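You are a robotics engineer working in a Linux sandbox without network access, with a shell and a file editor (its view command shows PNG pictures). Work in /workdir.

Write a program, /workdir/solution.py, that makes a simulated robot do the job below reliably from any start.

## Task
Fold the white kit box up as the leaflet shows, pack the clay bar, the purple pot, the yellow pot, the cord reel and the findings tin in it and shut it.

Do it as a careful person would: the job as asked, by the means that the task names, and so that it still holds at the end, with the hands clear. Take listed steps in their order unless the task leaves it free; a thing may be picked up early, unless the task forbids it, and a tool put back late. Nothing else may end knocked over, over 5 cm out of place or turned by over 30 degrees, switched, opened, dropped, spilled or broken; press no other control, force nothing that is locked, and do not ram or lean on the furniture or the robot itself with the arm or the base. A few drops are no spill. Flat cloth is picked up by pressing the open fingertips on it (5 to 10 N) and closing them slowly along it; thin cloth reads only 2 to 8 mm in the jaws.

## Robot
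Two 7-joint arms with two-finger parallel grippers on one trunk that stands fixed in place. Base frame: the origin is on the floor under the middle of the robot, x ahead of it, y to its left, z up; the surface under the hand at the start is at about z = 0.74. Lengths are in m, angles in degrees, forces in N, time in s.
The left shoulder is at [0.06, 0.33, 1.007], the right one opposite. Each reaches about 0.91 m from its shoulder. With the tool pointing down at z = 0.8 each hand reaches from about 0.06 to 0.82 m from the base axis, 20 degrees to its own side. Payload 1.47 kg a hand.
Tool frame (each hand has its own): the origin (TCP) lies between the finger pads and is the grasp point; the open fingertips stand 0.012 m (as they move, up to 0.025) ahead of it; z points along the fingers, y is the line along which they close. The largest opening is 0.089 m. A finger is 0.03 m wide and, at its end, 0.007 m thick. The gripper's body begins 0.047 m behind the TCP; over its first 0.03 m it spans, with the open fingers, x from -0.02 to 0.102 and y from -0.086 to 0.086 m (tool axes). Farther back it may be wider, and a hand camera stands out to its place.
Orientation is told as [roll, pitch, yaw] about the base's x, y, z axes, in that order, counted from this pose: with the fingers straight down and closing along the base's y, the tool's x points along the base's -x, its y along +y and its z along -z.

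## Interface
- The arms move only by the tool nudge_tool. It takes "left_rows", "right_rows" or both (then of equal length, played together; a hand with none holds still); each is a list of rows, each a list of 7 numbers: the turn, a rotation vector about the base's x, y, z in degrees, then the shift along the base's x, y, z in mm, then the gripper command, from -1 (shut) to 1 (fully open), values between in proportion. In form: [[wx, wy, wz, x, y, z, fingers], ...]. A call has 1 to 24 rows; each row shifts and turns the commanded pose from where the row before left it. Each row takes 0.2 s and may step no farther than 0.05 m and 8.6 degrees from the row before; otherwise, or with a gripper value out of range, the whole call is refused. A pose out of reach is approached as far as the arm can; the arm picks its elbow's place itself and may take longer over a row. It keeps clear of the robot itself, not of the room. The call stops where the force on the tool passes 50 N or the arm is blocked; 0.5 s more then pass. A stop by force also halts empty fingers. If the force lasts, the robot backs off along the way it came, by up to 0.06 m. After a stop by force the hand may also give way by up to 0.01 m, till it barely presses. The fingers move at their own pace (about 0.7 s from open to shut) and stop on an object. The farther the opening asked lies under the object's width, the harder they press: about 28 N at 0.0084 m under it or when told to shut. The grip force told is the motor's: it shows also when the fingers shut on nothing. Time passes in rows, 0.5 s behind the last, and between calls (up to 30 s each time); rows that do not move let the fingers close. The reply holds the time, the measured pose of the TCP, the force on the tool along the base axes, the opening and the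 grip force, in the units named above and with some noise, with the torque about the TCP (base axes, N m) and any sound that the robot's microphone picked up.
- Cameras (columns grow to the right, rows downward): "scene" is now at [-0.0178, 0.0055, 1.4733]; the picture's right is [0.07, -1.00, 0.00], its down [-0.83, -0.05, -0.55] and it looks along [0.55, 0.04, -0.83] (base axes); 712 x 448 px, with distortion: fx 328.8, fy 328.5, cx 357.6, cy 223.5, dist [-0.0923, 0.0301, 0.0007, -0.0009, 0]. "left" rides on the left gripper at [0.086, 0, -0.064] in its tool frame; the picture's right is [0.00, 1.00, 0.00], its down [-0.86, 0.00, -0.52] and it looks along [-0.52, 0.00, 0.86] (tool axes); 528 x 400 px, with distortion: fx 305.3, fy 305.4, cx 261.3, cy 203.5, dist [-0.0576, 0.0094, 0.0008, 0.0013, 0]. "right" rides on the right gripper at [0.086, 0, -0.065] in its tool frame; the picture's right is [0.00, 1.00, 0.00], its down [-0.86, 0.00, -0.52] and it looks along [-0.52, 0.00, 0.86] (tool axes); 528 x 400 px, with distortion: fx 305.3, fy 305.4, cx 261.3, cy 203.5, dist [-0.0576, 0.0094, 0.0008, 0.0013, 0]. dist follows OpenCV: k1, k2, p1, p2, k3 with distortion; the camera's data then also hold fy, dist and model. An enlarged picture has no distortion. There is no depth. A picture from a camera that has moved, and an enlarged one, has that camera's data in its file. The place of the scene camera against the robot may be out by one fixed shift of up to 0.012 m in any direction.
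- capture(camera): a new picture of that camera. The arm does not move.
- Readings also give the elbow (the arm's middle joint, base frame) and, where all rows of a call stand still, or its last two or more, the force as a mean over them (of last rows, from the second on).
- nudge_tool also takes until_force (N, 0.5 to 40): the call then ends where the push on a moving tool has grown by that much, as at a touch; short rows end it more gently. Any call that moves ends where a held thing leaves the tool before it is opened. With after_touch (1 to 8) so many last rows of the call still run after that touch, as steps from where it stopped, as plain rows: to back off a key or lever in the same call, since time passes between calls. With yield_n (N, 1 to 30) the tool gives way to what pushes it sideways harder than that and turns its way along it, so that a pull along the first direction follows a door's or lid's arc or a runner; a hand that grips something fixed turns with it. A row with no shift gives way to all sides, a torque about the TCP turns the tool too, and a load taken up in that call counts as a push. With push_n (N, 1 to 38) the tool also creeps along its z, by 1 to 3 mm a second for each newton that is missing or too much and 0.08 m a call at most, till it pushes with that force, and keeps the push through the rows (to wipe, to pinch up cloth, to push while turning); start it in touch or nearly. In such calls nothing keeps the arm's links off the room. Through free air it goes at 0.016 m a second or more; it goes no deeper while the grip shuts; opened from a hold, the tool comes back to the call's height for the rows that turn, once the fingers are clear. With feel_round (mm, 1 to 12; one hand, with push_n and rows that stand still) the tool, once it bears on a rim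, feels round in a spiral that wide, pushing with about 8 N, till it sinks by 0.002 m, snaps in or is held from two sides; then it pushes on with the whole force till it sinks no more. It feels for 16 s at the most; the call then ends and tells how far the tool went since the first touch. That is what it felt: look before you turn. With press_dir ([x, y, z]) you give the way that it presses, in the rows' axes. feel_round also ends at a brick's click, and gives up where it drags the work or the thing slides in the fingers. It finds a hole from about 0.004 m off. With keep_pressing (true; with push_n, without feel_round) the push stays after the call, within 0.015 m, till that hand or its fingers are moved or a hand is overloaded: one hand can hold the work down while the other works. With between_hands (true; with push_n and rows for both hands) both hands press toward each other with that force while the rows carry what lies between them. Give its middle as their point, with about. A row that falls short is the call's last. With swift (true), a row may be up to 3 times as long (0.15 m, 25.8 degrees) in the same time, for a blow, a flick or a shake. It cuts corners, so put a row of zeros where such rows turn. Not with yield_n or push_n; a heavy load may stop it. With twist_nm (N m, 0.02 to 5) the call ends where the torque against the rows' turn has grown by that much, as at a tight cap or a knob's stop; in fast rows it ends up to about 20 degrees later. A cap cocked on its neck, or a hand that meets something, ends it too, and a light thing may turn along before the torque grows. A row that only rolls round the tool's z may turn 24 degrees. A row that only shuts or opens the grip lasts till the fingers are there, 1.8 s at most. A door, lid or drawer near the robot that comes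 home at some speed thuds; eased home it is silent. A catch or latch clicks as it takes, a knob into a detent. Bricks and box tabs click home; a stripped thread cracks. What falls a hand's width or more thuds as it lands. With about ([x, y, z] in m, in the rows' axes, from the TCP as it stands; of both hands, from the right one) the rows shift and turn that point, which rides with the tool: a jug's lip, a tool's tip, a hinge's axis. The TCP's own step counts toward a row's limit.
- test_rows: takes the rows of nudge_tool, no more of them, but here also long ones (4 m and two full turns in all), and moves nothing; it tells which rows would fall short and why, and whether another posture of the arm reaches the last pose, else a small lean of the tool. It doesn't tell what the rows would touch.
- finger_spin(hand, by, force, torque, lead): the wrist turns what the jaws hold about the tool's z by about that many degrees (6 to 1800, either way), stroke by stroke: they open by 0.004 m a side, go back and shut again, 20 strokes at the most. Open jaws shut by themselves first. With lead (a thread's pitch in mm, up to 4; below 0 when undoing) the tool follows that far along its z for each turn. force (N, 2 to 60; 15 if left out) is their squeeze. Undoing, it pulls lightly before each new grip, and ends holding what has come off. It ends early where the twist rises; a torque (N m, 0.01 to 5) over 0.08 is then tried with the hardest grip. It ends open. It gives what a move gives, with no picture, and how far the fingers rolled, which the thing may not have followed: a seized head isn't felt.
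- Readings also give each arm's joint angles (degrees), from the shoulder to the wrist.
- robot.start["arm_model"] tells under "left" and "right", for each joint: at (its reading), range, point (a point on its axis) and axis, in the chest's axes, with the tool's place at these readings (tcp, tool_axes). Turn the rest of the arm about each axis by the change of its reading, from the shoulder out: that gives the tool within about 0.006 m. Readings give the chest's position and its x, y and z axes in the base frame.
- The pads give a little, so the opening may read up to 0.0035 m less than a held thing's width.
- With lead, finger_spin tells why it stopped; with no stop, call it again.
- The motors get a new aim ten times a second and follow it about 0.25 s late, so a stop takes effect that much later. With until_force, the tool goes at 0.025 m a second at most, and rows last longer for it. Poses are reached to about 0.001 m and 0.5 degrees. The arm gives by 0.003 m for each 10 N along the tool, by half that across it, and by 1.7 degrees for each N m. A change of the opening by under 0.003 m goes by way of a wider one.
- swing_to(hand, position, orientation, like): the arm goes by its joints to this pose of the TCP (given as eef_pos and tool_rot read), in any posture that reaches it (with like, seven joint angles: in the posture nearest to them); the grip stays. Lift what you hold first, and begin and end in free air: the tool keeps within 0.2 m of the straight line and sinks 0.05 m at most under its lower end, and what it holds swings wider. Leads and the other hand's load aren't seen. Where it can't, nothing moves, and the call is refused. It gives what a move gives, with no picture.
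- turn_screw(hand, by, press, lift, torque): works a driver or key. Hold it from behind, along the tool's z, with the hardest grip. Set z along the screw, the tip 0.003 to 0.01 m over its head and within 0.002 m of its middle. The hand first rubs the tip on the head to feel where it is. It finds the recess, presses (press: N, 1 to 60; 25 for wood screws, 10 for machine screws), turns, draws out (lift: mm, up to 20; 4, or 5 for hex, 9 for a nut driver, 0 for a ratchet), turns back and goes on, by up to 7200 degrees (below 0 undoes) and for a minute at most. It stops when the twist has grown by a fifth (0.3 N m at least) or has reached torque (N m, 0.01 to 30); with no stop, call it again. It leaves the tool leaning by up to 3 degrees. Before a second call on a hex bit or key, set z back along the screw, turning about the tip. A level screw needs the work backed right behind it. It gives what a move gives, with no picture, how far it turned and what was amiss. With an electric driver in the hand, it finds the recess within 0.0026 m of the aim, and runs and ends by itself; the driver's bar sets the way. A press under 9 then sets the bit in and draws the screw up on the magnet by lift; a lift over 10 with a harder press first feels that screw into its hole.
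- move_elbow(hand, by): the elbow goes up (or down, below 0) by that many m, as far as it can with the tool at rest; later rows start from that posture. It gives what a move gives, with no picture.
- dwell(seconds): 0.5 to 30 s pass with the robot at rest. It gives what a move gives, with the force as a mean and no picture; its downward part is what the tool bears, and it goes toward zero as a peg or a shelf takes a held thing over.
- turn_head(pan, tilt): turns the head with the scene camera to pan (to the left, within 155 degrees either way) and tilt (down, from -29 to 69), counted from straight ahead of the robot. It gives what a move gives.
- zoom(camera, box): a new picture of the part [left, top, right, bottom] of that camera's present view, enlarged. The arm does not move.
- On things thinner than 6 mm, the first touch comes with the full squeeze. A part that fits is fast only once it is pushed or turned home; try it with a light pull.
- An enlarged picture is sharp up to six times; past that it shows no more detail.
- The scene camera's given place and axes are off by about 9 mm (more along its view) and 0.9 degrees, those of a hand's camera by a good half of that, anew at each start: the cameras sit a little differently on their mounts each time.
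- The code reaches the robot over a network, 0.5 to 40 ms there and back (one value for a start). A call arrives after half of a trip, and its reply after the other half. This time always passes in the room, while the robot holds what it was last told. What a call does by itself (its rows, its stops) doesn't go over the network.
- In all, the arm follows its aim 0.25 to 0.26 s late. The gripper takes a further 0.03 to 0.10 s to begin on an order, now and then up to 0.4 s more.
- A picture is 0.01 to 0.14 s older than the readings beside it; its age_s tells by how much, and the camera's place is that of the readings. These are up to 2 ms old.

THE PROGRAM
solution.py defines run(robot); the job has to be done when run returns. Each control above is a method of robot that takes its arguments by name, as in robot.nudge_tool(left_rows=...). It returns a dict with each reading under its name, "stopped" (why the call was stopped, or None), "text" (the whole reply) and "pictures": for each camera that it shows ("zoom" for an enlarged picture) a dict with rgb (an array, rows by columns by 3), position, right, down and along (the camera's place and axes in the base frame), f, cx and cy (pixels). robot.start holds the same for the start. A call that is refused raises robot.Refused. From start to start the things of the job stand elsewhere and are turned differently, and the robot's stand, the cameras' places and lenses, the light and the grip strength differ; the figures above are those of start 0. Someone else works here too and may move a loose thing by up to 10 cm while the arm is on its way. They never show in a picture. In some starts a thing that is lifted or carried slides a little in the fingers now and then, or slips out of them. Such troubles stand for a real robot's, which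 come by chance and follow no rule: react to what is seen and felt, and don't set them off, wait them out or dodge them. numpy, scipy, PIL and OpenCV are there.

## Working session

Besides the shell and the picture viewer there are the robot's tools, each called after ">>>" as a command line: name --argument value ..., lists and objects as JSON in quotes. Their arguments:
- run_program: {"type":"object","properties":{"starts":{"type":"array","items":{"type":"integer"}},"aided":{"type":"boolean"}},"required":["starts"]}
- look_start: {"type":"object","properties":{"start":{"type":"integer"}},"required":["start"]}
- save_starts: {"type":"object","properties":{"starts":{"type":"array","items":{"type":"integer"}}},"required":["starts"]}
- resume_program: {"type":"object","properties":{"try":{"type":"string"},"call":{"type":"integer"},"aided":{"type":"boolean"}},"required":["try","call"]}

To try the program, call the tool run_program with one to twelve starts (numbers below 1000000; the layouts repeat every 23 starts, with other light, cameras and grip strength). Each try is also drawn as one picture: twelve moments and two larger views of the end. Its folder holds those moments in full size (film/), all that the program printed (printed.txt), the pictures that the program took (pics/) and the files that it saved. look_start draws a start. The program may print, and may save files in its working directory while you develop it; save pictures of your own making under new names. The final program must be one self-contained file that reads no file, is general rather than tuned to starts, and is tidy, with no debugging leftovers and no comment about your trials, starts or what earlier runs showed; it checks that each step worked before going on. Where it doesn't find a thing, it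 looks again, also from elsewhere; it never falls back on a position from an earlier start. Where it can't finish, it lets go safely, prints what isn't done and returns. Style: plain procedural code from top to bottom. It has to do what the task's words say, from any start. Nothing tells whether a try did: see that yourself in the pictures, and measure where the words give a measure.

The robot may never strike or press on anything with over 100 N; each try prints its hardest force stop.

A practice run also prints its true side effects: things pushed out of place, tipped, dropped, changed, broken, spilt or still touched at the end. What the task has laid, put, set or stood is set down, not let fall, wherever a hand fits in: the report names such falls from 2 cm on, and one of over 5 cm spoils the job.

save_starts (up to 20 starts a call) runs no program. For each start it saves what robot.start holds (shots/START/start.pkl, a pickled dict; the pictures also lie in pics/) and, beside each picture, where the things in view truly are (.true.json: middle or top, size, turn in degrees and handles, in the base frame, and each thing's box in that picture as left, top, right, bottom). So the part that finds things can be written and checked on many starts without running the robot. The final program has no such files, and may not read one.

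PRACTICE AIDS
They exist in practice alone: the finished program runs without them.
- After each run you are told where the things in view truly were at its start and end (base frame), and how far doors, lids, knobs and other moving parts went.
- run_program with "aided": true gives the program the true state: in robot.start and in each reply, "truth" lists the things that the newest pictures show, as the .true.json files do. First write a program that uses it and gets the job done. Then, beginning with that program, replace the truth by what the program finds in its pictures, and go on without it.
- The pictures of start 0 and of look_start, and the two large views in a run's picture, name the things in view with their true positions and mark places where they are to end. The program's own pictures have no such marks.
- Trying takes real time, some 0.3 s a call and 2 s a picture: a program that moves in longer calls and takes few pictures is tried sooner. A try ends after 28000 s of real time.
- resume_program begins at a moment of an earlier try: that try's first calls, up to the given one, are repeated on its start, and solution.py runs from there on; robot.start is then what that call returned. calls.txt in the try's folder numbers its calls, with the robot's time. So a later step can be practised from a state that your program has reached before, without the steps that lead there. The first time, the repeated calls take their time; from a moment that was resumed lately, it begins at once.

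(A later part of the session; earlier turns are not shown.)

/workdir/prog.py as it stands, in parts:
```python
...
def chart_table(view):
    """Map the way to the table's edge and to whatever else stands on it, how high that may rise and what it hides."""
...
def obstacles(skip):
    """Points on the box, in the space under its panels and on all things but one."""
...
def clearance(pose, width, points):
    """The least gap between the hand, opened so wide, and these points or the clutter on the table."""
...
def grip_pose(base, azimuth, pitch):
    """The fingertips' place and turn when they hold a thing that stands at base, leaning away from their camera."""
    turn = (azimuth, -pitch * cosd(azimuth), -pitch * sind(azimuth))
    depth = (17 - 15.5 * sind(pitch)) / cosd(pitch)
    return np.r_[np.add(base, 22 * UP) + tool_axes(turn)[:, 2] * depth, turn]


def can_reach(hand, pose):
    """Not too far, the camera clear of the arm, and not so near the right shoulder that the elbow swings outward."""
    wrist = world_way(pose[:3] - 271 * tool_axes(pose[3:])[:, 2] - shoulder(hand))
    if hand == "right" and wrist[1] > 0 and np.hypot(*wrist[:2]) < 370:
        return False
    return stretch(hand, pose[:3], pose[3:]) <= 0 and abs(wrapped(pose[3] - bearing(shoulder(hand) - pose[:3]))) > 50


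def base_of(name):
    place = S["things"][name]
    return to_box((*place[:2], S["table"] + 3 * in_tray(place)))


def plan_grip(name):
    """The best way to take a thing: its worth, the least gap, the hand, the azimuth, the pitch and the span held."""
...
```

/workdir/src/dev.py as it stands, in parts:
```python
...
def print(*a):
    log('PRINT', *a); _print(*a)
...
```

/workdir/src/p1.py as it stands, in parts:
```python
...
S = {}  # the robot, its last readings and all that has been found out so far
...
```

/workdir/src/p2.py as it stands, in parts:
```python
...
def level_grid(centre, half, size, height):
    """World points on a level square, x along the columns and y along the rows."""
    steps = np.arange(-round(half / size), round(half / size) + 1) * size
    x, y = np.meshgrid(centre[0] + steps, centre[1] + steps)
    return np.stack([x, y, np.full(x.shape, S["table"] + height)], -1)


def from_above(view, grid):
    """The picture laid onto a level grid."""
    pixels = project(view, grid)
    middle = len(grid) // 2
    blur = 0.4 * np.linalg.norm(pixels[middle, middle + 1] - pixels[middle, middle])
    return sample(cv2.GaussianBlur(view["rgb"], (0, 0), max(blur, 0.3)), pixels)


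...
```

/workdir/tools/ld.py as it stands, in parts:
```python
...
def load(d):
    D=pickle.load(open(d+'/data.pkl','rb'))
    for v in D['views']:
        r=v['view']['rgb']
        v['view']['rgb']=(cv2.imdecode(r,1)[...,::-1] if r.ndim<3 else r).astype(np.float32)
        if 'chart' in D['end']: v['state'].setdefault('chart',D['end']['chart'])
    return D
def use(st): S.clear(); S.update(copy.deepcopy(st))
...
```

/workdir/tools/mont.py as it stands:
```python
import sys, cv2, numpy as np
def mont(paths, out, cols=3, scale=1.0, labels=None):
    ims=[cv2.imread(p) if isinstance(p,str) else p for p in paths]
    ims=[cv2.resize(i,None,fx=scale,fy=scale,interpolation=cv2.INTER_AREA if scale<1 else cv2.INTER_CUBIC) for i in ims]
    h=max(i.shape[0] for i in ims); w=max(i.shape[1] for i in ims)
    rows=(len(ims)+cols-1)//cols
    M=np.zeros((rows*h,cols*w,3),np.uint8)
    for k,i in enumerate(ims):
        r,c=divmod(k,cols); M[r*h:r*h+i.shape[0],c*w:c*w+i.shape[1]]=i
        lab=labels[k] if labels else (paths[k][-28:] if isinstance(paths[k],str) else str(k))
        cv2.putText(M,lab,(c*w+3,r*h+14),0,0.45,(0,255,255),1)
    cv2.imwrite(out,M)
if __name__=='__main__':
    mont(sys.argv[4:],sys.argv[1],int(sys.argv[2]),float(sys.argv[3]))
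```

```bash
cd /workdir && cat src/p5.py src/p6.py
```

```text
# ---------------------------------------------------------------- folding the tray

def touch_down(hand, height):
    """Lower the hand until it touches what is expected at this height."""
    way = tip(hand)[2] - height + 5
    if not shift(hand, (0, 0, -way), int(way / 1.5), until_force=3):
        raise RuntimeError("the fingers found nothing under them")
    if tip(hand)[2] - lowest_corner(hand) > height + 5:
        raise RuntimeError("the fingers came down on something else")


def follow(holder, before):
    """The card has slid as far as the hand that holds it down has given way."""
    S["box"] = S["box"] + (*world_way(tip(holder) - before)[:2], 0)


def hold_down(hand, x, y, turn=(0, 0, 0), newtons=25):
    """Pin the card to the table with one hand, and keep pressing."""
    travel(hand, (x, y, 16), turn)
    touch_down(hand, 3)
    touched = tip(hand)
    shift(hand, (0, 0, 0), 8, push_n=newtons, keep_pressing=True, press_dir=-UP)
    follow(hand, touched)


def pin(hand, x, y, turn=(0, 0, 0)):
    """Hold the card down and make sure that it lies where it is thought to."""
    hold_down(hand, x, y, turn)
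    look()
    if np.linalg.norm(tip(hand)[:2] - (x, y)) > 12:
        raise RuntimeError("the box has moved")


def let_go(hand):
    shift(hand, (0, 0, 75), 4)
    stand_by(hand)


def work_on(name):
    S["panel"] = name
    S["steady"] -= set(family(name))


def check_fold(name, low, high, hand_view=None):
    head_view = look()
    measure_fold(hand_view or head_view, name, np.arange(0, 131, 1.5), family(name))
    if not low <= S["folds"][name] <= high:
        raise RuntimeError(f"the {name} stands at {S['folds'][name]:.0f} degrees")


def lift_edge(hand, edge, out, turn, radius, newtons, angles):
    """Press a fingertip against a flat panel's cut edge and carry it up along its arc. Tells whether it held."""
    out, held = np.array([*out, 0.0]), tip(OTHER[hand])
    travel(hand, (*edge, 9) + 10 * out, turn)
    level = lowest_corner(hand) + 0.4
    if not shift(hand, (0, 0, level - 1.5 - tip(hand)[2]), 8, until_force=2):
        shift(hand, (0, 0, level + 0.2 - tip(hand)[2]))
    if tip(hand)[2] > level + 1.8:
        raise RuntimeError("the fingers came down on something else")
    shift(hand, (0, 0, -1.2))
    shift(hand, (0, 0, 0), 8, push_n=newtons, press_dir=-out)
    shift(hand, (0, 0, 1.2))
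    for start, end in zip((0, *angles), angles):
        arc = [radius * (out * cosd(a) + UP * sind(a)) for a in np.linspace(start, end, int((end - start) / 7) + 1)]
        middle = (start + end) / 2
        play({hand: [[0, 0, 0, *way, -1] for way in np.diff(arc, axis=0)]},
             push_n=newtons, press_dir=-out * cosd(middle) - UP * sind(middle))
        bearing_on = np.linalg.norm(force(hand)) > 2.5
        if not bearing_on:
            break
    clear = tip(hand) + 15 * UP
    move(hand, clear, (*edge, clear[2]) + 18 * out)
    follow(OTHER[hand], held)
    return bearing_on


def start_crease(hand, edge, out, turn, radius, newtons=14, angles=(28, 55)):
    """Lift a flat panel so far that it stays off the table and a finger fits under it."""
    if not any(lift_edge(hand, edge, out, turn, radius, newtons, angles) for _ in range(3)):
        raise RuntimeError("the fingertip slips off the card's edge")


def push_path(crease, out, radius, angles):
    """Where the fingertips are while they push a panel from outside through these angles."""
    out = np.array([*out, 0.0])
    path = []
    for a in angles:
        if a <= 90:
            aside, height = radius * cosd(a) + 14, max(3, radius * sind(a) - 20)
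        else:
            aside = (radius - 13) * cosd(a) + 1.5 * sind(a) + np.interp(a, (130, 160), (12.5, 6))
            height = (radius - 13) * sind(a) - 1.5 * cosd(a) - np.interp(a, (130, 160), (8, 0))
        path.append((*crease, 1.5) + aside * out + height * UP)
    return path


def push_over(hand, crease, out, turn, radius, angle, seconds):
    """Get under a started panel, push it over to an angle and hold it there until the crease has set."""
    path = push_path(crease, out, radius, (0, 30, 45, 60, 75, 90, *np.linspace(100, angle, int((angle - 82) / 11))))
    start = path[0] + np.r_[out, 0] * 4 + 1.5 * UP
    if np.linalg.norm(tip(hand) - start) > 60:
        travel(hand, start + 30 * UP, turn)
    move(hand, start, *path[1:], step=12)
    pause(seconds)
    move(hand, *path[-2:5:-2], path[5], path[4] + np.r_[out, 0] * 20 + 50 * UP, step=20)


def fold_side(hand):
    s, name = SIGN[hand], hand + " side"
    work_on(name)
    pin(OTHER[hand], -45, -55 * s)
    if S["folds"][name] < 20:
        start_crease(hand, (-45, 138.2 * s), (0, s), (0, 0, 0), 49.2)
    push_over(hand, (-45, 89 * s), (0, s), (0, 0, 0), 49.2, 127, 8)
    let_go(OTHER[hand])
    stand_by(hand)
    check_fold(name, 55, 100)


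def fold_ears(hand):
    """Sweep both ears of one side inward, then stand that side up again."""
    s = SIGN[hand]
    work_on(hand + " side")
    pin(OTHER[hand], 0, -60 * s)
    for end, ear in ((-1, hand + " front ear"), (1, hand + " back ear")):
        if S["folds"][ear] < 75:
            path = [(end * x, s * y, z) for x, y, z in (
                (120, 132, 10), (120, 95, 10), (120, 78, 11), (114, 64, 15), (102, 53, 21), (85, 48, 24), (68, 46, 24),
                (50, 52, 24), (40, 62, 24), (36, 72, 24), (42, 58, 24), (45, 70, 80))]
            travel(hand, path[0], (0, 0, 15 * s))
            move(hand, *path[1:10], step=10)
            pause(0.5)
            move(hand, *path[10:], step=20)
    travel(hand, (0, 140 * s, 15), (0, 0, 0))
    move(hand, (0, 115 * s, 20), (0, 102 * s, 24), step=10)
    pause(4)
    move(hand, (0, 135 * s, 24), (0, 140 * s, 80))
    let_go(OTHER[hand])
    stand_by(hand)
    view = look()
    measure_fold(view, hand + " side", range(40, 101, 3), [hand + " side"])
    for ear in (hand + " front ear", hand + " back ear"):
        measure_fold(view, ear, range(0, 131, 3), [ear])
    if min(S["folds"][hand + " front ear"], S["folds"][hand + " back ear"]) < 75:
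        raise RuntimeError("an ear is not folded in")


def raise_front():
    """Start the creases of the rim and the inner wall, then push the front wall upright."""
    work_on("front")
    pin("left", 50, 15, (0, 15, 0))
    if not S["folds"]["rim"]:
        start_crease("right", (-179.5, 0), (-1, 0), (90, 0, 0), 52, 8, (28, 55, 62))
        S["folds"].update(rim=16, inner=7)
    else:
        travel("right", (-200, 0, 60), (0, 0, 0), height=110)
    move("right", (-205, 0, 50, 0, -15, 0), (-205, 0, 6), (-190, 0, 6))
    move("right", (-175, 0, 15), *[(-85.9 - 95 * cosd(a), 0, 95 * sind(a) - 23.8) for a in (32, 42, 52)],
         *[(-92.6 - 77 * cosd(a), 0, 77 * sind(a) - 2.5) for a in (58, 70, 82, 92)], step=10)
    pause(4)
    move("right", (-130, 0, 72), (-175, 0, 55, 90, 0, 0))
    S["folds"]["front"] = 41
    let_go("left")
    stand_by("right")
    check_fold("front", 20, 70)


def roll_front():
    """While one hand holds the sides upright by their back ears, roll the front over the front ears."""
    path = [(-140, 62), (-118, 78), (-98, 89), (-80, 95), (-66, 95), (-54, 88), (-43, 74), (-33, 60), (-28, 47)]
    if S["folds"]["inner"] > 40:
        path = [(-140, 66), (-100, 66), (-80, 64), (-62, 62), (-46, 57), (-32, 48)]
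    travel("right", (-185, -20, path[0][1]), (90, 0, -15), height=130)
    travel("left", (75, 0, 64), (0, 0, 0), grip=1, height=90)
    shift("left", (0, 0, -28), 10, until_force=6)
    shift("left", (-5, 0, 0), 8, push_n=14, keep_pressing=True, press_dir=-UP)
    if tip("left")[2] < 26:
        raise RuntimeError("the fingers missed the back ears")
    move("right", *[(x, -20, z) for x, z in (*path, (-32, 35), (-40, 26))], step=8)
    S["folds"].update(rim=45, inner=62)
    pause(2)
    if tip("left")[2] < 12 or tip("right")[2] > 40:
        raise RuntimeError("the front did not roll over the ears")
    shift("left", (0, 0, 50), 3)


def seat_front():
    """One hand pushes the inner wall's tabs along the floor to their slots, and the other presses them home."""
    hold_down("left", 98, 45, (0, 0, 18), 30)
    x = tip("right")[0]
    move("right", (x + 9, -16, 21, 0, 3, -10), (x + 2, -16, 14), step=8)
    shift("right", (-14, 0, -1), 7)
    shift("right", (0, 0, 0), 14, push_n=15, press_dir=(-1, 0, 0))
    if abs(tip("right")[0] + 55) > 20:
        raise RuntimeError("the inner wall is not where it should be")
    shift("right", (0, 0, -8), 14, push_n=22, keep_pressing=True, press_dir=-UP)
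    shift("left", (0, 20, 80), 4)
    S["box"] = S["box"] + (*world_way((tip("right")[0] + 53.5, 0, 0))[:2], 0)
    move("left", (40, 72, 85, 0, 0, 20), (-73, 68, 80), (-73, 68, 68))
    touch_down("left", 54)
    shift("left", (0, 0, 0), 12, push_n=32, keep_pressing=True, press_dir=-UP)
    shift("right", (18, 0, 16), 3)
    let_go("right")
    let_go("left")


def lock_front():
    if not S["clicks"]:
        roll_front()
        seat_front()
    if not S["clicks"]:
        raise RuntimeError("the front's tabs did not click home")
    S["folds"].update({"front": 90, "rim": 87, "inner": 93, "left side": 89, "right side": 89})
    S["steady"] |= {"left side", "right side", "rim", "left back ear", "right back ear"}
    S.update(panel=None, stage=None)
    look()


# ---------------------------------------------------------------- folding the lid

def crease_flap():
    """Crease the flap short of a right angle, so that it will press on the front wall and keep the lid down."""
    hand = min(SIGN, key=lambda hand: stretch(hand, (325, 25 * SIGN[hand], 50), (0, 0, 10 * SIGN[hand])))
    s = SIGN[hand]
    work_on("flap")
    pin(OTHER[hand], 165, -45 * s, (-90 * s, 0, -8 * s))
    if S["folds"]["flap"] < 20:
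        start_crease(hand, (308, 25 * s), (1, 0), (-90 * s, 0, 10 * s), 40)
    push_over(hand, (268, 25 * s), (1, 0), (-90 * s, 0, 10 * s), 40, 135, 5)
    let_go(OTHER[hand])
    view = capture(hand)
    stand_by(hand)
    check_fold("flap", 62, 110, view)


def crease_wing(hand):
    s, name = SIGN[hand], hand + " wing"
    work_on(name)
    pin(OTHER[hand], 205, -45 * s)
    if S["folds"][name] < 20:
        start_crease(hand, (210, 125.7 * s), (0, s), (0, 0, 0), 42)
    push_over(hand, (210, 84.5 * s), (0, s), (0, 0, 0), 42, 169, 4)
    let_go(OTHER[hand])
    stand_by(hand)
    check_fold(name, 88, 115)


def raise_lid():
    """Take the lid by its right wing and swing it up with the back wall."""
    pin("left", -35, 30, (0, 0, 10))
    work_on("back")
    hinge, start = np.array([76.6, 0, 1.5]), S["folds"]["back"]
    swing = [(*(hinge + rotation([0, -a, 0]) @ (128.4, -83, 12.5)), 0, 15 - 0.6 * a, 0)
             for a in np.linspace(start, 76, 9)]
    travel("right", np.add(swing[0][:3], (5, 1, 56)), swing[0][3:], grip=-0.3, height=85 + 3 * start)
    move("right", swing[0])
    shift("right", (0, 0, 0), grip=-1)
    move("right", *swing[1:], step=10)
    pause(8)
    move("right", (115, -85, 123), step=10)
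    shift("right", (0, 0, 0), grip=-0.3)
    shift("right", (-10, 0, 80), 3)
    let_go("left")
    stand_by("right")
    check_fold("back", 22, 90)
```

```bash
cd /workdir && cat src/p7.py src/p8.py src/p9.py
```

```text
# ---------------------------------------------------------------- carrying the things

BAR_SLOTS = [(51, 0)]
ROUND_SLOTS = [(13, 36), (13, -36), (-33, 36), (-33, -36)]


def footprint(name, yaw):
    """Points round a thing's middle, along its outline."""
    length, width, _ = THINGS[name][0]
    outline = ring(mirrored([(-length / 2, width / 2), (length / 2, width / 2)]), 8)
    if length == width:
        outline *= length / 2 / np.linalg.norm(outline, axis=1, keepdims=True)
    return np.c_[outline, np.zeros(len(outline))] @ about_z(yaw).T


def obstacles(skip):
    """Points on the box, in the space under its panels and on all things but one."""
    axes, origin = panel_frames(S["folds"])["lid"]
    lid = np.array([(x, y, 1.5) for x in range(145, 260, 20) for y in range(-60, 61, 20)]) @ axes.T + origin
    card = np.r_[box_points(), lid]
    points = [card] + [card[card[:, 2] > drop] - drop * UP for drop in range(25, 200, 25)]
    for name in set(S["things"]) - {skip}:
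        outline = base_of(name) + footprint(name, S["things"][name][2] - S["box"][2])
        points += [outline + THINGS[name][0][2] * part * UP for part in (0.5, 1)]
    return np.concatenate(points)


def clearance(pose, width, points):
    """The least gap between the hand, opened so wide, and these points or the clutter on the table."""
    half, sunk = width / 2, 24 - tip_ahead(width / 44.5 - 1)
    blocks = np.array([  # each from and to: (toward the camera, aside, up from the fingertips)
        [(-15.5, half, 0), (15.5, half + 7, 8)], [(-15.5, half, 8), (15.5, half + 13, 39)],
        [(-15.5, 0, 39), (15.5, half + 22, 58)], [(-20, 0, 58 - sunk), (20, 49 + 0.42 * width, 85)],
        [(-33, 0, 69 - sunk), (33, 50, 144)], [(33, 0, 72 - sunk), (105, 22, 108)],
        [(-58, 0, 102 - sunk), (0, 40, 144)], [(-55, 0, 144), (55, 55, 330)]])
    axes = tool_axes(pose[3:]) * (1, 1, -1)
    local = (points - pose[:3]) @ axes
    local[:, 1] = abs(local[:, 1])
    outside = np.maximum(blocks[:, 0] - local[:, None], local[:, None] - blocks[:, 1])
    gaps = np.linalg.norm(outside.clip(0), axis=-1) + outside.max(-1).clip(max=0)
    corners = np.array([(x, s * high[1], z) for low, high in blocks for x in (low[0], high[0])
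                        for z in np.linspace(low[2], high[2], 4) for s in (1, -1)]) @ axes.T + pose[:3]
    return min(gaps.min(), headroom(to_world(corners)).min())


def cross_to(hand, goal, name=None):
    """Bring the hand to a pose, climbing only over what is in the way of it or of the named thing."""
    start, goal = np.r_[tip(hand), turn_of(hand)], np.array(goal, float)
    for pose in (start, goal):
        home = bearing(shoulder(hand) - pose[:3])
        pose[3] = (pose[3] - home) % 360 + home
    goal[3] += 360 * round((bearing(shoulder(hand) - start[:3]) - bearing(shoulder(hand) - goal[:3])) / 360)
    points, parts = obstacles(name), np.linspace(0, 1, 13)[:, None]
    width = max(opening(hand), 44.5 * (S["grip"][hand] + 1))
    radius = 30 + (THINGS[name][0][0] / 2 if name else 0)
    aside = np.r_[np.cross(UP, goal[:3] - start[:3]), 0, 0, 0] / (np.linalg.norm((goal - start)[:2]) + 20)
    routes = []
    for bow in (0, 50, -50, 100, -100):
        poses = start + (goal - start) * parts + aside * bow * np.sin(np.pi * parts ** 1.5)
        for pose in poses:
            under = points[np.linalg.norm(points[:, :2] - pose[:2], axis=1) < radius, 2]
            pose[2] = max([pose[2], 42, *(under + 22)])
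            while clearance(pose, width, points) < 12 and pose[2] < 260:
                pose[2] += 12
        raised = np.maximum(poses[:, 2] - np.linspace(start[2], goal[2], 13), 0) > 1
        heights = np.pad(poses[:, 2] * raised, 1)
        poses[:, 2] = np.max([poses[:, 2], heights[2:], heights[:-2]], 0)
        off_table = np.max(30 - charted("ledge", to_world(poses[:, :3]))).clip(0) if S["held"] else 0
        routes.append((poses[:, 2].mean() + 0.1 * abs(bow) + 2 * off_table, bow, poses))
    move(hand, *min(routes)[2], goal, step=25 if S["held"] else 45)


def grip_pose(base, azimuth, pitch):
    """The fingertips' place and turn when they hold a thing that stands at base, leaning away from their camera."""
    turn = (azimuth, -pitch * cosd(azimuth), -pitch * sind(azimuth))
    depth = (17 - 15.5 * sind(pitch)) / cosd(pitch)
    return np.r_[np.add(base, 22 * UP) + tool_axes(turn)[:, 2] * depth, turn]


def can_reach(hand, pose):
    """Not too far, the camera clear of the arm, and not so near the right shoulder that the elbow swings outward."""
    wrist = world_way(pose[:3] - 271 * tool_axes(pose[3:])[:, 2] - shoulder(hand))
    if hand == "right" and wrist[1] > 0 and np.hypot(*wrist[:2]) < 370:
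        return False
    return stretch(hand, pose[:3], pose[3:]) <= 0 and abs(wrapped(pose[3] - bearing(shoulder(hand) - pose[:3]))) > 50


def base_of(name):
    place = S["things"][name]
    return to_box((*place[:2], S["table"] + 3 * in_tray(place)))


def plan_grip(name):
    """The best way to take a thing: its worth, the least gap, the hand, the azimuth, the pitch and the span held."""
    length, width, _ = THINGS[name][0]
    holds = [(azimuth, width) for azimuth in range(0, 360, 12)]
    if length != width:
        yaw = S["things"][name][2] - S["box"][2]
        holds = [(yaw, width), (yaw + 90, length), (yaw + 180, width), (yaw + 270, length)]
    points, ways = obstacles(name), []
    for hand in SIGN:
        for azimuth, span in holds:
            for pitch in range(0, 55, 6):
                pose = grip_pose(base_of(name), azimuth, pitch)
                if can_reach(hand, pose):
                    gap = clearance(pose, span + 16, points)
                    arm = pose[:3] - shoulder(hand)
                    strain = 0.03 * abs(wrapped(azimuth - bearing(arm))) + 0.01 * np.linalg.norm(arm)
                    strain += 0.03 * max(-SIGN[hand] * pose[1], 0)
                    worth = 3 * min(gap, 5) + 0.5 * min(gap, 22) - 0.25 * pitch - 0.1 * span - strain
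                    ways.append((worth, gap, hand, azimuth, pitch, span))
    if not ways:
        raise RuntimeError(f"the {name} is out of reach")
    return max(ways)


def holding(hand, span):
    return span - 6 < opening(hand) < span + 4


def pick_up(name):
    """Take a thing and lift it off."""
    _, gap, hand, azimuth, pitch, span = plan_grip(name)
    if gap < -1:
        raise RuntimeError(f"there is no room for the fingers round the {name}")
    pose, wide = grip_pose(base_of(name), azimuth, pitch), (span + 16) / 44.5 - 1
    park("right", "left")
    S["grip"][hand] = wide
    cross_to(hand, pose + (0, 0, 50, 0, 0, 0), name)
    pause(0.5)
    before = S["things"][name]
    if not see_thing(name, before, 14, capture(hand), 0.4) or np.linalg.norm((S["things"][name] - before)[:2]) > 9:
        raise RuntimeError(f"the {name} has moved")
    if name == "clay bar":
        azimuth += (S["things"][name][2] - before[2] + 90) % 180 - 90
    pose = grip_pose(base_of(name), azimuth, pitch)
    pose[:3] -= tool_axes(pose[3:])[:, 2] * (tip_ahead(span / 44.5 - 1) - tip_ahead(wide))
    move(hand, pose + (0, 0, 30, 0, 0, 0))
    if shift(hand, pose[:3] - tip(hand), 10, until_force=5) and tip(hand)[2] > pose[2] + 4:
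        raise RuntimeError(f"the fingers came down on the {name}")
    shift(hand, (0, 0, 0), grip=(span - 14) / 44.5 - 1)
    if not holding(hand, span):
        raise RuntimeError(f"the {name} was missed")
    S["held"] = (name, hand, pitch, span, azimuth - (S["things"][name][2] - S["box"][2]))
    shift(hand, (0, 0, 20), 2)


def set_down(goal, nudge=0):
    """Lower the held thing until it stands, push it a little along x if asked to, and let go."""
    name, hand, _, span, _ = S["held"]
    cross_to(hand, goal + (-nudge, 0, 38, 0, 0, 0), name)
    touched = shift(hand, (0, 0, -46), 20, until_force=3)
    if not holding(hand, span):
        raise RuntimeError(f"the {name} slipped out of the fingers")
    if not touched or tip(hand)[2] > goal[2] + 14:
        raise RuntimeError(f"the {name} did not come to stand")
    shift(hand, (nudge, 0, 0.5), 2)
    shift(hand, (0, 0, 0), grip=(span + 9) / 44.5 - 1)
    S["held"], S["things"][name] = None, np.r_[to_world(goal[:3])[:2], goal[3] + S["box"][2] - S["held"][4]]
    shift(hand, (0, 0, 75 - tip(hand)[2]), 5)
    park(hand)


def stand_aside(box):
    """Stand the held thing on the table: near, easy to take again and clear of the box's way to a pose."""
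    name, hand, pitch, span, _ = S["held"]
    grid = level_grid(S["box"][:2] + (100, 0), 400, 20, 0).reshape(-1, 3)
    radius, points, stage = THINGS[name][0][0] / 2, obstacles(name), STAGES[S["stage"]]
    busy = np.r_[to_world(points)[::3, :2], swept(stage, box[None])[0], laid_at(stage["fingers"], box[None])[0]]
    gap = np.min(np.linalg.norm(grid[:, None, :2] - busy, axis=-1), 1) - radius
    gap = np.min([gap, charted("room", grid) - radius - 10, charted("ledge", grid) - radius], 0)
    for pose in (S["box"], box):
        gap[inside(stage["outline"].tolist(), to_box(grid, pose))] = -100
    strain = np.array([min(stretch(h, place, (0, 0, 0)) for h in SIGN) for place in to_box(grid)]).clip(0)
    cost = 0.05 * np.linalg.norm(to_box(grid) - tip(hand), axis=1) + 0.5 * strain - gap.clip(max=35)
    for place in to_box(grid[np.argsort(cost)[:60]]):
        for swing in (0, 30, -30, 60, -60):
            pose = grip_pose(place, bearing(place - shoulder(hand)) + swing, pitch)
            if can_reach(hand, pose) and clearance(pose, span + 9, points) > 8:
                set_down(pose)
                see_from_head(name)
                return
    raise RuntimeError(f"there is no room to stand the {name}")


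# ---------------------------------------------------------------- packing

def count_packed():
    """Find the box again, and in it what has been packed. What now lies elsewhere no longer counts."""
    park("right", "left")
    view = look()
    for name, place in list(S["packed"].items()):
        S["things"][name] = np.r_[to_world((*place[:2], 0))[:2], place[2] + S["box"][2]]
        if not see_thing(name, S["things"][name], 14, view, 0.5) and see_from_head(name):
            del S["packed"][name]


def free_slot():
    """The hand's pose at the first slot that has room for the held thing and the fingers, and the nudge into it."""
    name, hand, pitch, span, twist = S["held"]
    slots, azimuths, nudge = ROUND_SLOTS, (0, 180), 6
    if name == "clay bar":
        slots, azimuths, nudge = BAR_SLOTS, (twist + 90, twist - 90), 0 if S["packed"] else 6
    for x, y in slots:
        outline = to_world(footprint(name, 90) + (x - nudge, y, 0))
        if all(gap_to(other, outline).min() > 2 for other in set(S["things"]) - {name}):
            poses = [grip_pose((x, y, 3), azimuth, pitch) for azimuth in azimuths]
            gaps = [clearance(pose - (nudge, 0, 0, 0, 0, 0), span + 9, obstacles(name)) if can_reach(hand, pose) else -9
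                    for pose in poses]
            if max(gaps) > (1 if pitch else -3):
                return poses[np.argmax(gaps)], nudge
    return None


def pack(name):
    """Put a thing into the tray. Room is made round it first; if taken at a slant, it may be stood nearer first."""
    for _ in range(6):
        count_packed()
        if name in S["packed"]:
            return
        find_thing(name)
        if hemmed_in(name):
            place_box("lid")
            continue
        cramped = plan_grip(name)[1] < 0
        loose = set(S["things"]) - set(S["packed"]) - {name}
        neighbours = [other for other in loose if gap_to(other, S["things"][name]) < 70]
        if cramped and neighbours:
            pick_up(max(neighbours, key=lambda other: plan_grip(other)[1]))
            stand_aside(S["box"])
            continue
        if not (cramped and in_tray(S["things"][name])):
            pick_up(name)
            slot = free_slot()
            if slot is None:
                stand_aside(S["box"])
                continue
            set_down(*slot)
        S["packed"][name] = np.r_[base_of(name)[:2], S["things"][name][2] - S["box"][2]]
    raise RuntimeError(f"the {name} does not go into the tray")


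# ---------------------------------------------------------------- shutting the lid

def swing_lid():
    """With one hand against the front wall, swing the lid over with the other until its flap hangs over that wall."""
    travel("left", (-108, 0, 38), (180, -25, 15), height=110)
    move("left", (-90, 0, 38), step=5)
    S["box"] = S["box"] + (*world_way((tip("left")[0] + 92.7, 0, 0))[:2], 0)
    start = min(S["folds"]["back"], 45) - 5
    behind = [(89.6 + 191 * cosd(a), 0, 191 * sind(a) - 22) for a in np.linspace(start, 90, 7)]
    travel("right", np.add(behind[0], (18, 0, 0)), (90, 0, -10), height=210)
    over = []
    for a in range(100, 161, 10):
        reach = np.interp(a, (130, 160), (120, 100))
        over.append((76.6 + reach * cosd(a) + 1.5 * sind(a) + np.interp(a, (100, 120), (11, 6)), 0,
                     50.7 + reach * sind(a) - 1.5 * cosd(a)))
    S["folds"].update(back=50, lid=45)
    move("right", *behind, step=12)
    if move("right", *over, step=10, until_force=15):
        raise RuntimeError("the lid is caught on a wall")
    shift("left", (-12, 0, 0))
    move("right", (5, 0, 83), (22, 0, 73.5, 90, 15, -10), step=8)


def tuck_flap():
    """Bend the flap in behind the front wall, lower the lid with it and press the lid down."""
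    move("left", (-108, 0, 63, 180, -12, 15), (-88, 0, 63), step=8)
    shift("left", (13, 0, 0), 5)
    play({"left": [[0, 0, 0, -0.5, 0, -1.3, -1]] * 5, "right": [[0, 0, 0, -0.2, 0, -2, -1]] * 5})
    shift("left", (-28, 0, 10), 2)
    shift("right", (0, 0, 0), 12, push_n=12, press_dir=-UP)
    if tip("right")[2] > 62:
        raise RuntimeError("the flap does not go in")


def lid_gap():
    """How wide a dark band the head sees behind the rim: the flap of a lid that is ajar, or else the open tray."""
    view = look()
    strip = np.stack(np.meshgrid(np.arange(-76, -30), np.arange(-72, 73, 4), 53), -1)[:, :, 0]
    shade = np.median(sample(view["rgb"][..., 2], project(view, to_world(strip))), 0)
    return np.sum(shade[11:] < 0.75 * shade[:11].max())


def shut_lid():
    """Swing the lid over unless it is nearly shut, and press it home until its creases have set."""
    if S["panel"] != "lid":
        count_packed()
        for name in set(THINGS) - set(S["packed"]):
            pack(name)
    work_on("lid")
    if S["folds"]["lid"] < 70:
        swing_lid()
        tuck_flap()
        S["folds"].update(back=88, lid=92)
        stand_by("left")
    else:
        travel("right", (30, 0, 75), (90, 0, -10), height=110)
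        shift("right", (0, 0, 0), 12, push_n=14, press_dir=-UP)
    pause(25)
    shift("right", (0, 0, 15), 3)
    shift("right", (20, 0, 120), 6)
    stand_by("right")
    pause(3)
    gap = lid_gap()
    if gap > 24:
        S["folds"].update(back=50, lid=45)
    if gap > 2:
        raise RuntimeError("the lid does not stay down")


# ---------------------------------------------------------------- the job

def back_off():
    """Stand a carried thing on the table, let go of everything and lift both hands clear."""
    if S["held"] and holding(S["held"][1], S["held"][3]):
        hand = S["held"][1]
        try:
            shift(hand, (0, 0, 15), 2)
            stand_aside(S["box"])
        except (RuntimeError, S["robot"].Refused):
            shift(hand, (0, 0, -tip(hand)[2]), 24, until_force=3)
    S["held"] = None
    for hand in sorted(SIGN, key=lambda hand: -np.hypot(*tip(hand)[:2])):
        if opening(hand) > 1 and S["now"][hand + "_grip_force"] > 5:
            shift(hand, (0, 0, 0), grip=min((opening(hand) + 12) / 44.5 - 1, 1))
        shift(hand, (0, 0, max(150 - tip(hand)[2], 0)), 8)
    park(*sorted(SIGN, key=lambda hand: -SIGN[hand] * world_tool(hand)[0][1]))


def recover():
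    """After a trouble: back off, see how things stand, and bring the box back if it has been moved."""
    back_off()
    if "chart" not in S:
        return
    view = look()
    if S["panel"] not in (None, "front", "flap", "lid"):
        measure_fold(view, S["panel"], np.arange(0, 131, 1.5), family(S["panel"]))
    if S["stage"] and S["placed"] is not None and np.linalg.norm((S["box"] - S["placed"]) * (1, 1, 3)) > 45:
        place_box(S["stage"])


def attempt(step, *arguments):
    """Do a step, several times if need be. Tells whether it was done."""
    for tries in range(5):
        try:
            if tries:
                recover()
            step(*arguments)
            return True
        except (RuntimeError, S["robot"].Refused) as trouble:
            print(f"Trouble in {step.__name__}: {trouble}")
    return False


STEPS = [
    ("raise the arms", raise_arms),
    ("find the box", find_box),
    ("look over the table", survey),
    ("fold the left side up", fold_side, "left"),
    ("bring the card into reach", place_box, "tray"),
    ("fold the right side up", fold_side, "right"),
    ("fold the right ears in", fold_ears, "right"),
    ("fold the left ears in", fold_ears, "left"),
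    ("fold the front up", raise_front),
    ("lock the front over the ears", lock_front),
    ("bring the lid into reach", place_box, "lid"),
    ("fold the flap", crease_flap),
    ("fold the right wing", crease_wing, "right"),
    ("fold the left wing", crease_wing, "left"),
    ("raise the back and the lid", raise_lid),
    *[("pack the " + name, pack, name) for name in THINGS],
    ("shut the lid", shut_lid),
]


def run(robot):
    S.update(robot=robot, now=robot.start, table=740.0, box=np.zeros(3), grip={"left": 1, "right": 1}, clicks=0,
             folds=dict.fromkeys(PANELS, 0.0), steady=set(PANELS), panel=None, stage=None, placed=None,
             things={}, packed={}, held=None)
    for number, (_, step, *arguments) in enumerate(STEPS):
        if not attempt(step, *arguments):
            attempt(back_off)
            print("Not done: " + ", ".join(words for words, *_ in STEPS[number:]) + ".")
            return
    print("The box is folded, packed and shut.")
```

```bash
cd /workdir && cat src/dev.py tools/ld.py tools/res.py tools/ed.py tools/sm.sh tools/lg.sh
```

```text
# ================= development only =================
import pickle, re, traceback, time
np.set_printoptions(precision=1, suppress=True, linewidth=200)
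LOG = open('log.txt', 'w'); D = {'n': 0, 'T': {}, 'views': [], 'N': {}, 'last': {}, 'depth': 0}
def log(*a):
    LOG.write(re.sub(r'\[ ', '[', re.sub(' +', ' ', ' '.join(map(str, a)))) + '\n'); LOG.flush()
TN = {'left side':'left side','right side':'right side','left front ear':'left front ear','right front ear':'right front ear','left back ear':'left back ear','right back ear':'right back ear','front wall':'front','wall top':'rim','inner wall':'inner','back wall':'back','lid':'lid','lid flap':'flap','left lid wing':'left wing','right lid wing':'right wing'}
SHORT = {'left side':'LS','right side':'RS','left front ear':'LF','right front ear':'RF','left back ear':'LB','right back ear':'RB','front':'FW','rim':'WT','inner':'IW','back':'BW','lid':'LID','flap':'FL','left wing':'LW','right wing':'RW'}
def true_box():
    N = D['N']
    if 'white kit box' not in N: return None
    b = N['white kit box']; yaw = b['yaw'] + 90; c = np.array(b['centre'][:2]) * 1000
    return np.array([*c, wrapped(yaw)])
def true_folds():
    return {TN[k]: v['now'] for k, v in D['N'].items() if k in TN}
def changes():
    s = ''
    for k, v in true_folds().items():
        if abs(v - D['last'].get(k, 0)) > 1.9: s += f'{SHORT[k]}{v:.0f} '; D['last'][k] = v
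    b = true_box()
    if b is not None:
        e = np.r_[to_box((*b[:2], 0))[:2], wrapped(b[2] - S['box'][2]), D['N']['white kit box']['tilt']]
        if np.abs(e - D['last'].get('box', 0)).max() > 1.2: s += f'off{e.round().astype(int)} '; D['last']['box'] = e
    return s
class Proxy:
    def __init__(s, r): s.r = r; s.start = r.start; s.Refused = r.Refused; s.take(r.start)
    def take(s, rep):
        if 'truth' in rep:
            D['N'] = {t['name'].replace('white kit box ', ''): t for t in rep['truth']}; D['T'].update(D['N'])
    def __getattr__(s, name):
        def f(**kw):
            rep = getattr(s.r, name)(**kw); D['n'] += 1; s.take(rep)
            if 'left_eef_pos' in rep:
                S['now'] = rep
                fr = [x.name for x in traceback.extract_stack()[:-1] if x.name not in ('play', 'f', 'w', '<module>', '<listcomp>')]
                t = f"{D['n']} [{rep['time_s']:.0f}] {'/'.join(fr[-3:])}: "
                for h in SIGN:
                    if h + '_rows' in kw or kw.get('hand') == h or (name == 'dwell' and np.linalg.norm(force(h)) > 1.5):
                        t += f"{h[0].upper()}{tip(h)} f{force(h)} " + (f"w{opening(h):.0f} " if opening(h) > .5 else '')
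                    elif np.linalg.norm(force(h)) > 4: t += f"({h[0]}{force(h).round().astype(int)}) "
                t += changes()
                ey = rep['right_elbow'][1] * 1000; D['ey'] = min(D.get('ey', 0), ey)
                if ey < -345 and ('right_rows' in kw or kw.get('hand') == 'right'): t += f"ELBOW{ey:.0f} J{rep['right_joint angles'][:3]} "
                elif 'JOINTS' in globals() and ('right_rows' in kw or kw.get('hand') == 'right'): t += f"e{ey:.0f} J{rep['right_joint angles'][:3]} "
                if rep['stopped']: t += 'STOP ' + ('touch' if 'as much as was asked' in rep['stopped'] else str(rep['stopped'])[:200])
                for l in rep['text'].split('\n'):
                    if l.strip() and not re.match(r'(time_s|left_|right_|chest|head pan|left joints|right joints|stopped in|stops so|hardest press)', l): t += ' | ' + l[:200]
                log(t)
            return rep
        return f
_as_view = as_view
def as_view(picture, camera):
    v = _as_view(picture, camera)
    D['views'].append({'n': D['n'], 'view': {**v, 'rgb': v['rgb'].astype(np.uint8)}, 'truth': dict(D['N']), 'state': state()})
    return v
def state():
    import copy
    st = copy.deepcopy({k: ({**v, 'rgb': np.zeros(v['rgb'].shape[:2] + (0,))} if k == 'overview' else v) for k, v in S.items() if k not in ('robot', 'now', 'chart')})
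    return {**st, 'chart': S['chart']} if 'chart' in S else st
def traced(name, show=None, mark=False):
    g = globals().get(name)
    if g is None: return
    def w(*a, **k):
        if mark: log('>>', name, *[x for x in a if isinstance(x, (str, int))], 'at call', D['n']); D.setdefault('marks', {})[D['n']] = state()
        r = g(*a, **k)
        if show: log('  ', name, show(r, *a))
        return r
    globals()[name] = w
def box_err():
    b = true_box()
    return f"box{S['box']} err{None if b is None else S['box'] - b}"
traced('calibrate', lambda r, *a: f"{np.abs(r - S['box']).max():.1f} {box_err()} table{S['table']:.1f} " + ' '.join(str(v) for v in S['mount'].values()))
traced('search_box', lambda r, *a: f"{r[0]:.2f} {r[1]}")
def thing_err(n):
    if n not in S['things'] or n not in D['T']: return f'{n}: -'
    t = D['T'][n]; e = S['things'][n] - (*np.array(t['centre'][:2]) * 1000, t['yaw']); e[2] = (e[2] + 90) % 180 - 90 if n == 'clay bar' else 0
    return f'{n} err{e}'
_fit_box = fit_box
def fit_box(*a):
    r = _fit_box(*a)
    if 'chart' in S: log(f"  fit_box {r[1]:.2f} err{r[0] - true_box() if true_box() is not None else None}")
    return r
traced('measure_fold', lambda r, v, n, *a: f"{n} {S['folds'][n]:.0f} fit{r:.2f} true {true_folds().get(n)}")
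traced('lid_gap', lambda r: r)
traced('spot', lambda r, v, n, *a: f"{n} {r[1]:.2f}")
traced('best_pose', lambda r, *a: f"{S['box']} -> {r} stuck {a[2]}")
traced('see_thing', lambda r, n, *a: thing_err(n) if r else n + ' unseen')
traced('plan_grip', lambda r, n: f"{n} gap{r[1]:.0f} {r[2:]}")
_attempt = attempt
def attempt(step, *a):
    log('>>', step.__name__, *a, 'at call', D['n']); D.setdefault('marks', {})[D['n']] = state()
    if 'STOP_AT' in globals() and step.__name__ == STOP_AT: raise KeyboardInterrupt
    return _attempt(step, *a)
_print = print
def print(*a):
    log('PRINT', *a); _print(*a)
def once(step, *a):
    try: step(*a)
    except RuntimeError as e: log('TROUBLE', e)
def from_step(words):
    for w, step, *a in STEPS[[s[0] for s in STEPS].index(words):]:
        if not attempt(step, *a): log('GAVE UP', w); return
_run = run
def run(robot):
    p = Proxy(robot); t0 = time.time()
    try:
        if 'RESUME' in globals():
            S.update(pickle.loads(RESUME)); S['robot'] = p; S['now'] = robot.start; D['n'] = RESUME_N
            if 'left_eef_pos' not in robot.start: pause(0.5)
            dev_run()
        else: _run(p)
    except BaseException: log(traceback.format_exc()[-900:])
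    log('END real', round(time.time() - t0), 'elbow', D.get('ey'))
    log('FINAL', ' '.join(f"{SHORT[k]}{v:.0f}" for k, v in ((TN[k], t['now']) for k, t in D['T'].items() if k in TN)))
    for v in D['views']:
        v['view']['rgb'] = cv2.imencode('.jpg', v['view']['rgb'][..., ::-1], [cv2.IMWRITE_JPEG_QUALITY, 98, cv2.IMWRITE_JPEG_SAMPLING_FACTOR, cv2.IMWRITE_JPEG_SAMPLING_FACTOR_444])[1]
        v['state'].pop('chart', None)
    pickle.dump({'views': D['views'], 'marks': D.get('marks', {}), 'end': state()}, open('data.pkl', 'wb'))
import sys,pickle,json,time,glob,copy
sys.path.insert(0,'/workdir/tools')
from mont import mont
exec(open('/workdir/prog.py').read())
np.set_printoptions(precision=1, suppress=True, linewidth=200)
TN = {'left side':'left side','right side':'right side','left front ear':'left front ear','right front ear':'right front ear','left back ear':'left back ear','right back ear':'right back ear','front wall':'front','wall top':'rim','inner wall':'inner','back wall':'back','lid':'lid','lid flap':'flap','left lid wing':'left wing','right lid wing':'right wing'}
def load(d):
    D=pickle.load(open(d+'/data.pkl','rb'))
    for v in D['views']:
        r=v['view']['rgb']
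        v['view']['rgb']=(cv2.imdecode(r,1)[...,::-1] if r.ndim<3 else r).astype(np.float32)
        if 'chart' in D['end']: v['state'].setdefault('chart',D['end']['chart'])
    return D
def use(st): S.clear(); S.update(copy.deepcopy(st))
def overlay(v,box=None,names=None,k=1.5,folds=None):
    box=S['box'] if box is None else box
    im=cv2.resize(v['rgb'].astype(np.uint8)[:,:,::-1],None,fx=k,fy=k,interpolation=cv2.INTER_CUBIC)
    m=card_edges(v,names or PANELS,box,folds or S['folds'])
    for p in project(v,to_world(m[:,0],box)): cv2.circle(im,tuple((((p+.5)*k-.5)*16).astype(int).tolist()),12,(0,0,255),-1,cv2.LINE_AA,4)
    return im
def tbox(T):
    b=T['white kit box']; return np.array([b['centre'][0]*1000,b['centre'][1]*1000,wrapped(b['yaw']+90)])
# usage: res.py runs/NNN_startK call "code;code"  -> solution.py that resumes there
import sys,pickle,subprocess,textwrap
subprocess.run('/workdir/tools/build.sh')
D=pickle.load(open(sys.argv[1]+'/data.pkl','rb')); n=int(sys.argv[2])
st=D['marks'].get(n) or [v['state'] for v in D['views'] if v['n']<=n][-1]
if 'chart' in D['end']: st.setdefault('chart',D['end']['chart'])
print('marks',list(D['marks']))
open('/workdir/solution.py','a').write(f"\nRESUME={pickle.dumps(st)!r}\nRESUME_N={n}\ndef dev_run():\n"+textwrap.indent(sys.argv[3],'    ')+'\n')
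def sub(path, old, new):
    path='/workdir/src/'+path+'.py' if '/' not in path else path
    s=open(path).read()
    assert s.count(old)==1, (path, s.count(old), old)
    open(path,'w').write(s.replace(old,new))
def between(path, a, b, new):
    path='/workdir/src/'+path+'.py' if '/' not in path else path
    s=open(path).read(); i=s.index(a); j=s.index(b,i) if b else len(s)
    open(path,'w').write(s[:i]+new+s[j:])
#!/bin/bash
# summary of the last batch of runs
cd /workdir; n=$(ls runs | tail -1 | cut -d_ -f1); n=${2:-$n}
for d in runs/${n}_*; do echo == $d; grep -E "${1:-calibrate|PRINT|FINAL|measure_fold|Error|ELBOW|END|STOP stopped|leant|heard}" $d/log.txt | sed -e 's/| stops so far.*//' | cut -c1-${W:-170}; done
#!/bin/bash
cd /workdir; d=${2:-$(ls -d runs/* | tail -1)}; grep -v '^ *File\|\^\^\|^ *r = g(\|else: _run' $d/log.txt | sed -e 's/| stops so far.*//' -e 's/run\///g;s/dev_//' | cut -c1-${W:-190} | tail -${1:-60}
```

```bash
cd /workdir && cat > tools/t_p7.py <<'EOF'
exec(open('/workdir/tools/ld.py').read())
D=load('runs/078_start7')
print(list(D['marks']))
vs=[v for v in D['views'] if v['n']<=48 and v['view']['camera']=='scene' and abs(v['view']['focus'][0])<400]
v=vs[-1]; use(v['state']); chart_table(v['view']); ch=S['chart']
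ks=[k for k in D['marks'] if D['marks'][k]['folds']['back']>20]
print(ks)
use(D['marks'][ks[-1]]); S['chart']=ch; S['folds']['lid']=0
print(S['box'],S['things'])
print(plan_grip('purple pot'))
grid=level_grid(S['chart']['corner']+560,560,4,0)
im=from_above(v['view'],grid).astype(np.uint8)[...,::-1].copy()
o=im.copy(); o[ch['open']<0]=(o[ch['open']<0]*0.5+(0,0,120)).astype(np.uint8); o[ch['room']==0]=(255,0,0)
_,gap,hand,az,pitch,span=plan_grip('purple pot')
for az in range(0,360,24):
  print(az,[ (round(clearance(grip_pose(base_of('purple pot'),az,p),55,obstacles('purple pot'))) if can_reach('right',grip_pose(base_of('purple pot'),az,p)) else None) for p in range(0,55,6)])
a=np.concatenate([im,o],1); a=cv2.resize(a,None,fx=2,fy=2,interpolation=cv2.INTER_NEAREST)
cv2.imwrite('view/a.png',a); cv2.imwrite('view/b.png',cv2.resize(v['view']['rgb'].astype(np.uint8)[...,::-1],None,fx=1.6,fy=1.6))
EOF
python3 tools/t_p7.py
```

```text
[0, 4, 37, 48, 67, 84, 104, 126, 148, 169, 197, 215, 237, 257, 277, 293, 315, 337]
[293, 315, 337]
[404.8  49.9   4.6] {'clay bar': array([459.7,  52.8,  92.8]), 'purple pot': array([ 856.3, -303.5,    0. ]), 'yellow pot': array([ 828.1, -189.1,    0. ]), 'cord reel': array([730.3, -76.3,   0. ]), 'findings tin': array([ 319.1, -145.3,    0. ])}
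(np.float64(-54.51698153984988), np.float64(-10.321438082895863), 'right', 0, 24, 39)
0 [None, None, None, None, -10, -20, -31, -44, -53, -59]
24 [None, None, None, None, None, -21, -30, -66, -91, -114]
48 [None, None, None, None, None, None, None, None, -94, -121]
72 [None, None, None, None, None, None, None, None, None, None]
96 [None, None, None, None, None, None, None, None, None, None]
120 [None, None, None, None, None, None, None, None, None, None]
144 [None, None, None, None, None, None, None, None, None, None]
168 [None, None, None, None, None, None, None, None, None, None]
192 [None, None, None, None, None, None, None, None, None, None]
216 [None, None, None, None, None, None, None, None, None, None]
240 [None, None, None, None, None, None, None, None, None, None]
264 [None, None, None, None, None, None, None, None, None, None]
288 [None, None, None, None, None, None, None, None, None, None]
312 [None, None, None, None, None, None, None, -15, -15, -17]
336 [None, None, None, None, None, -13, -17, -21, -28, -34]
```

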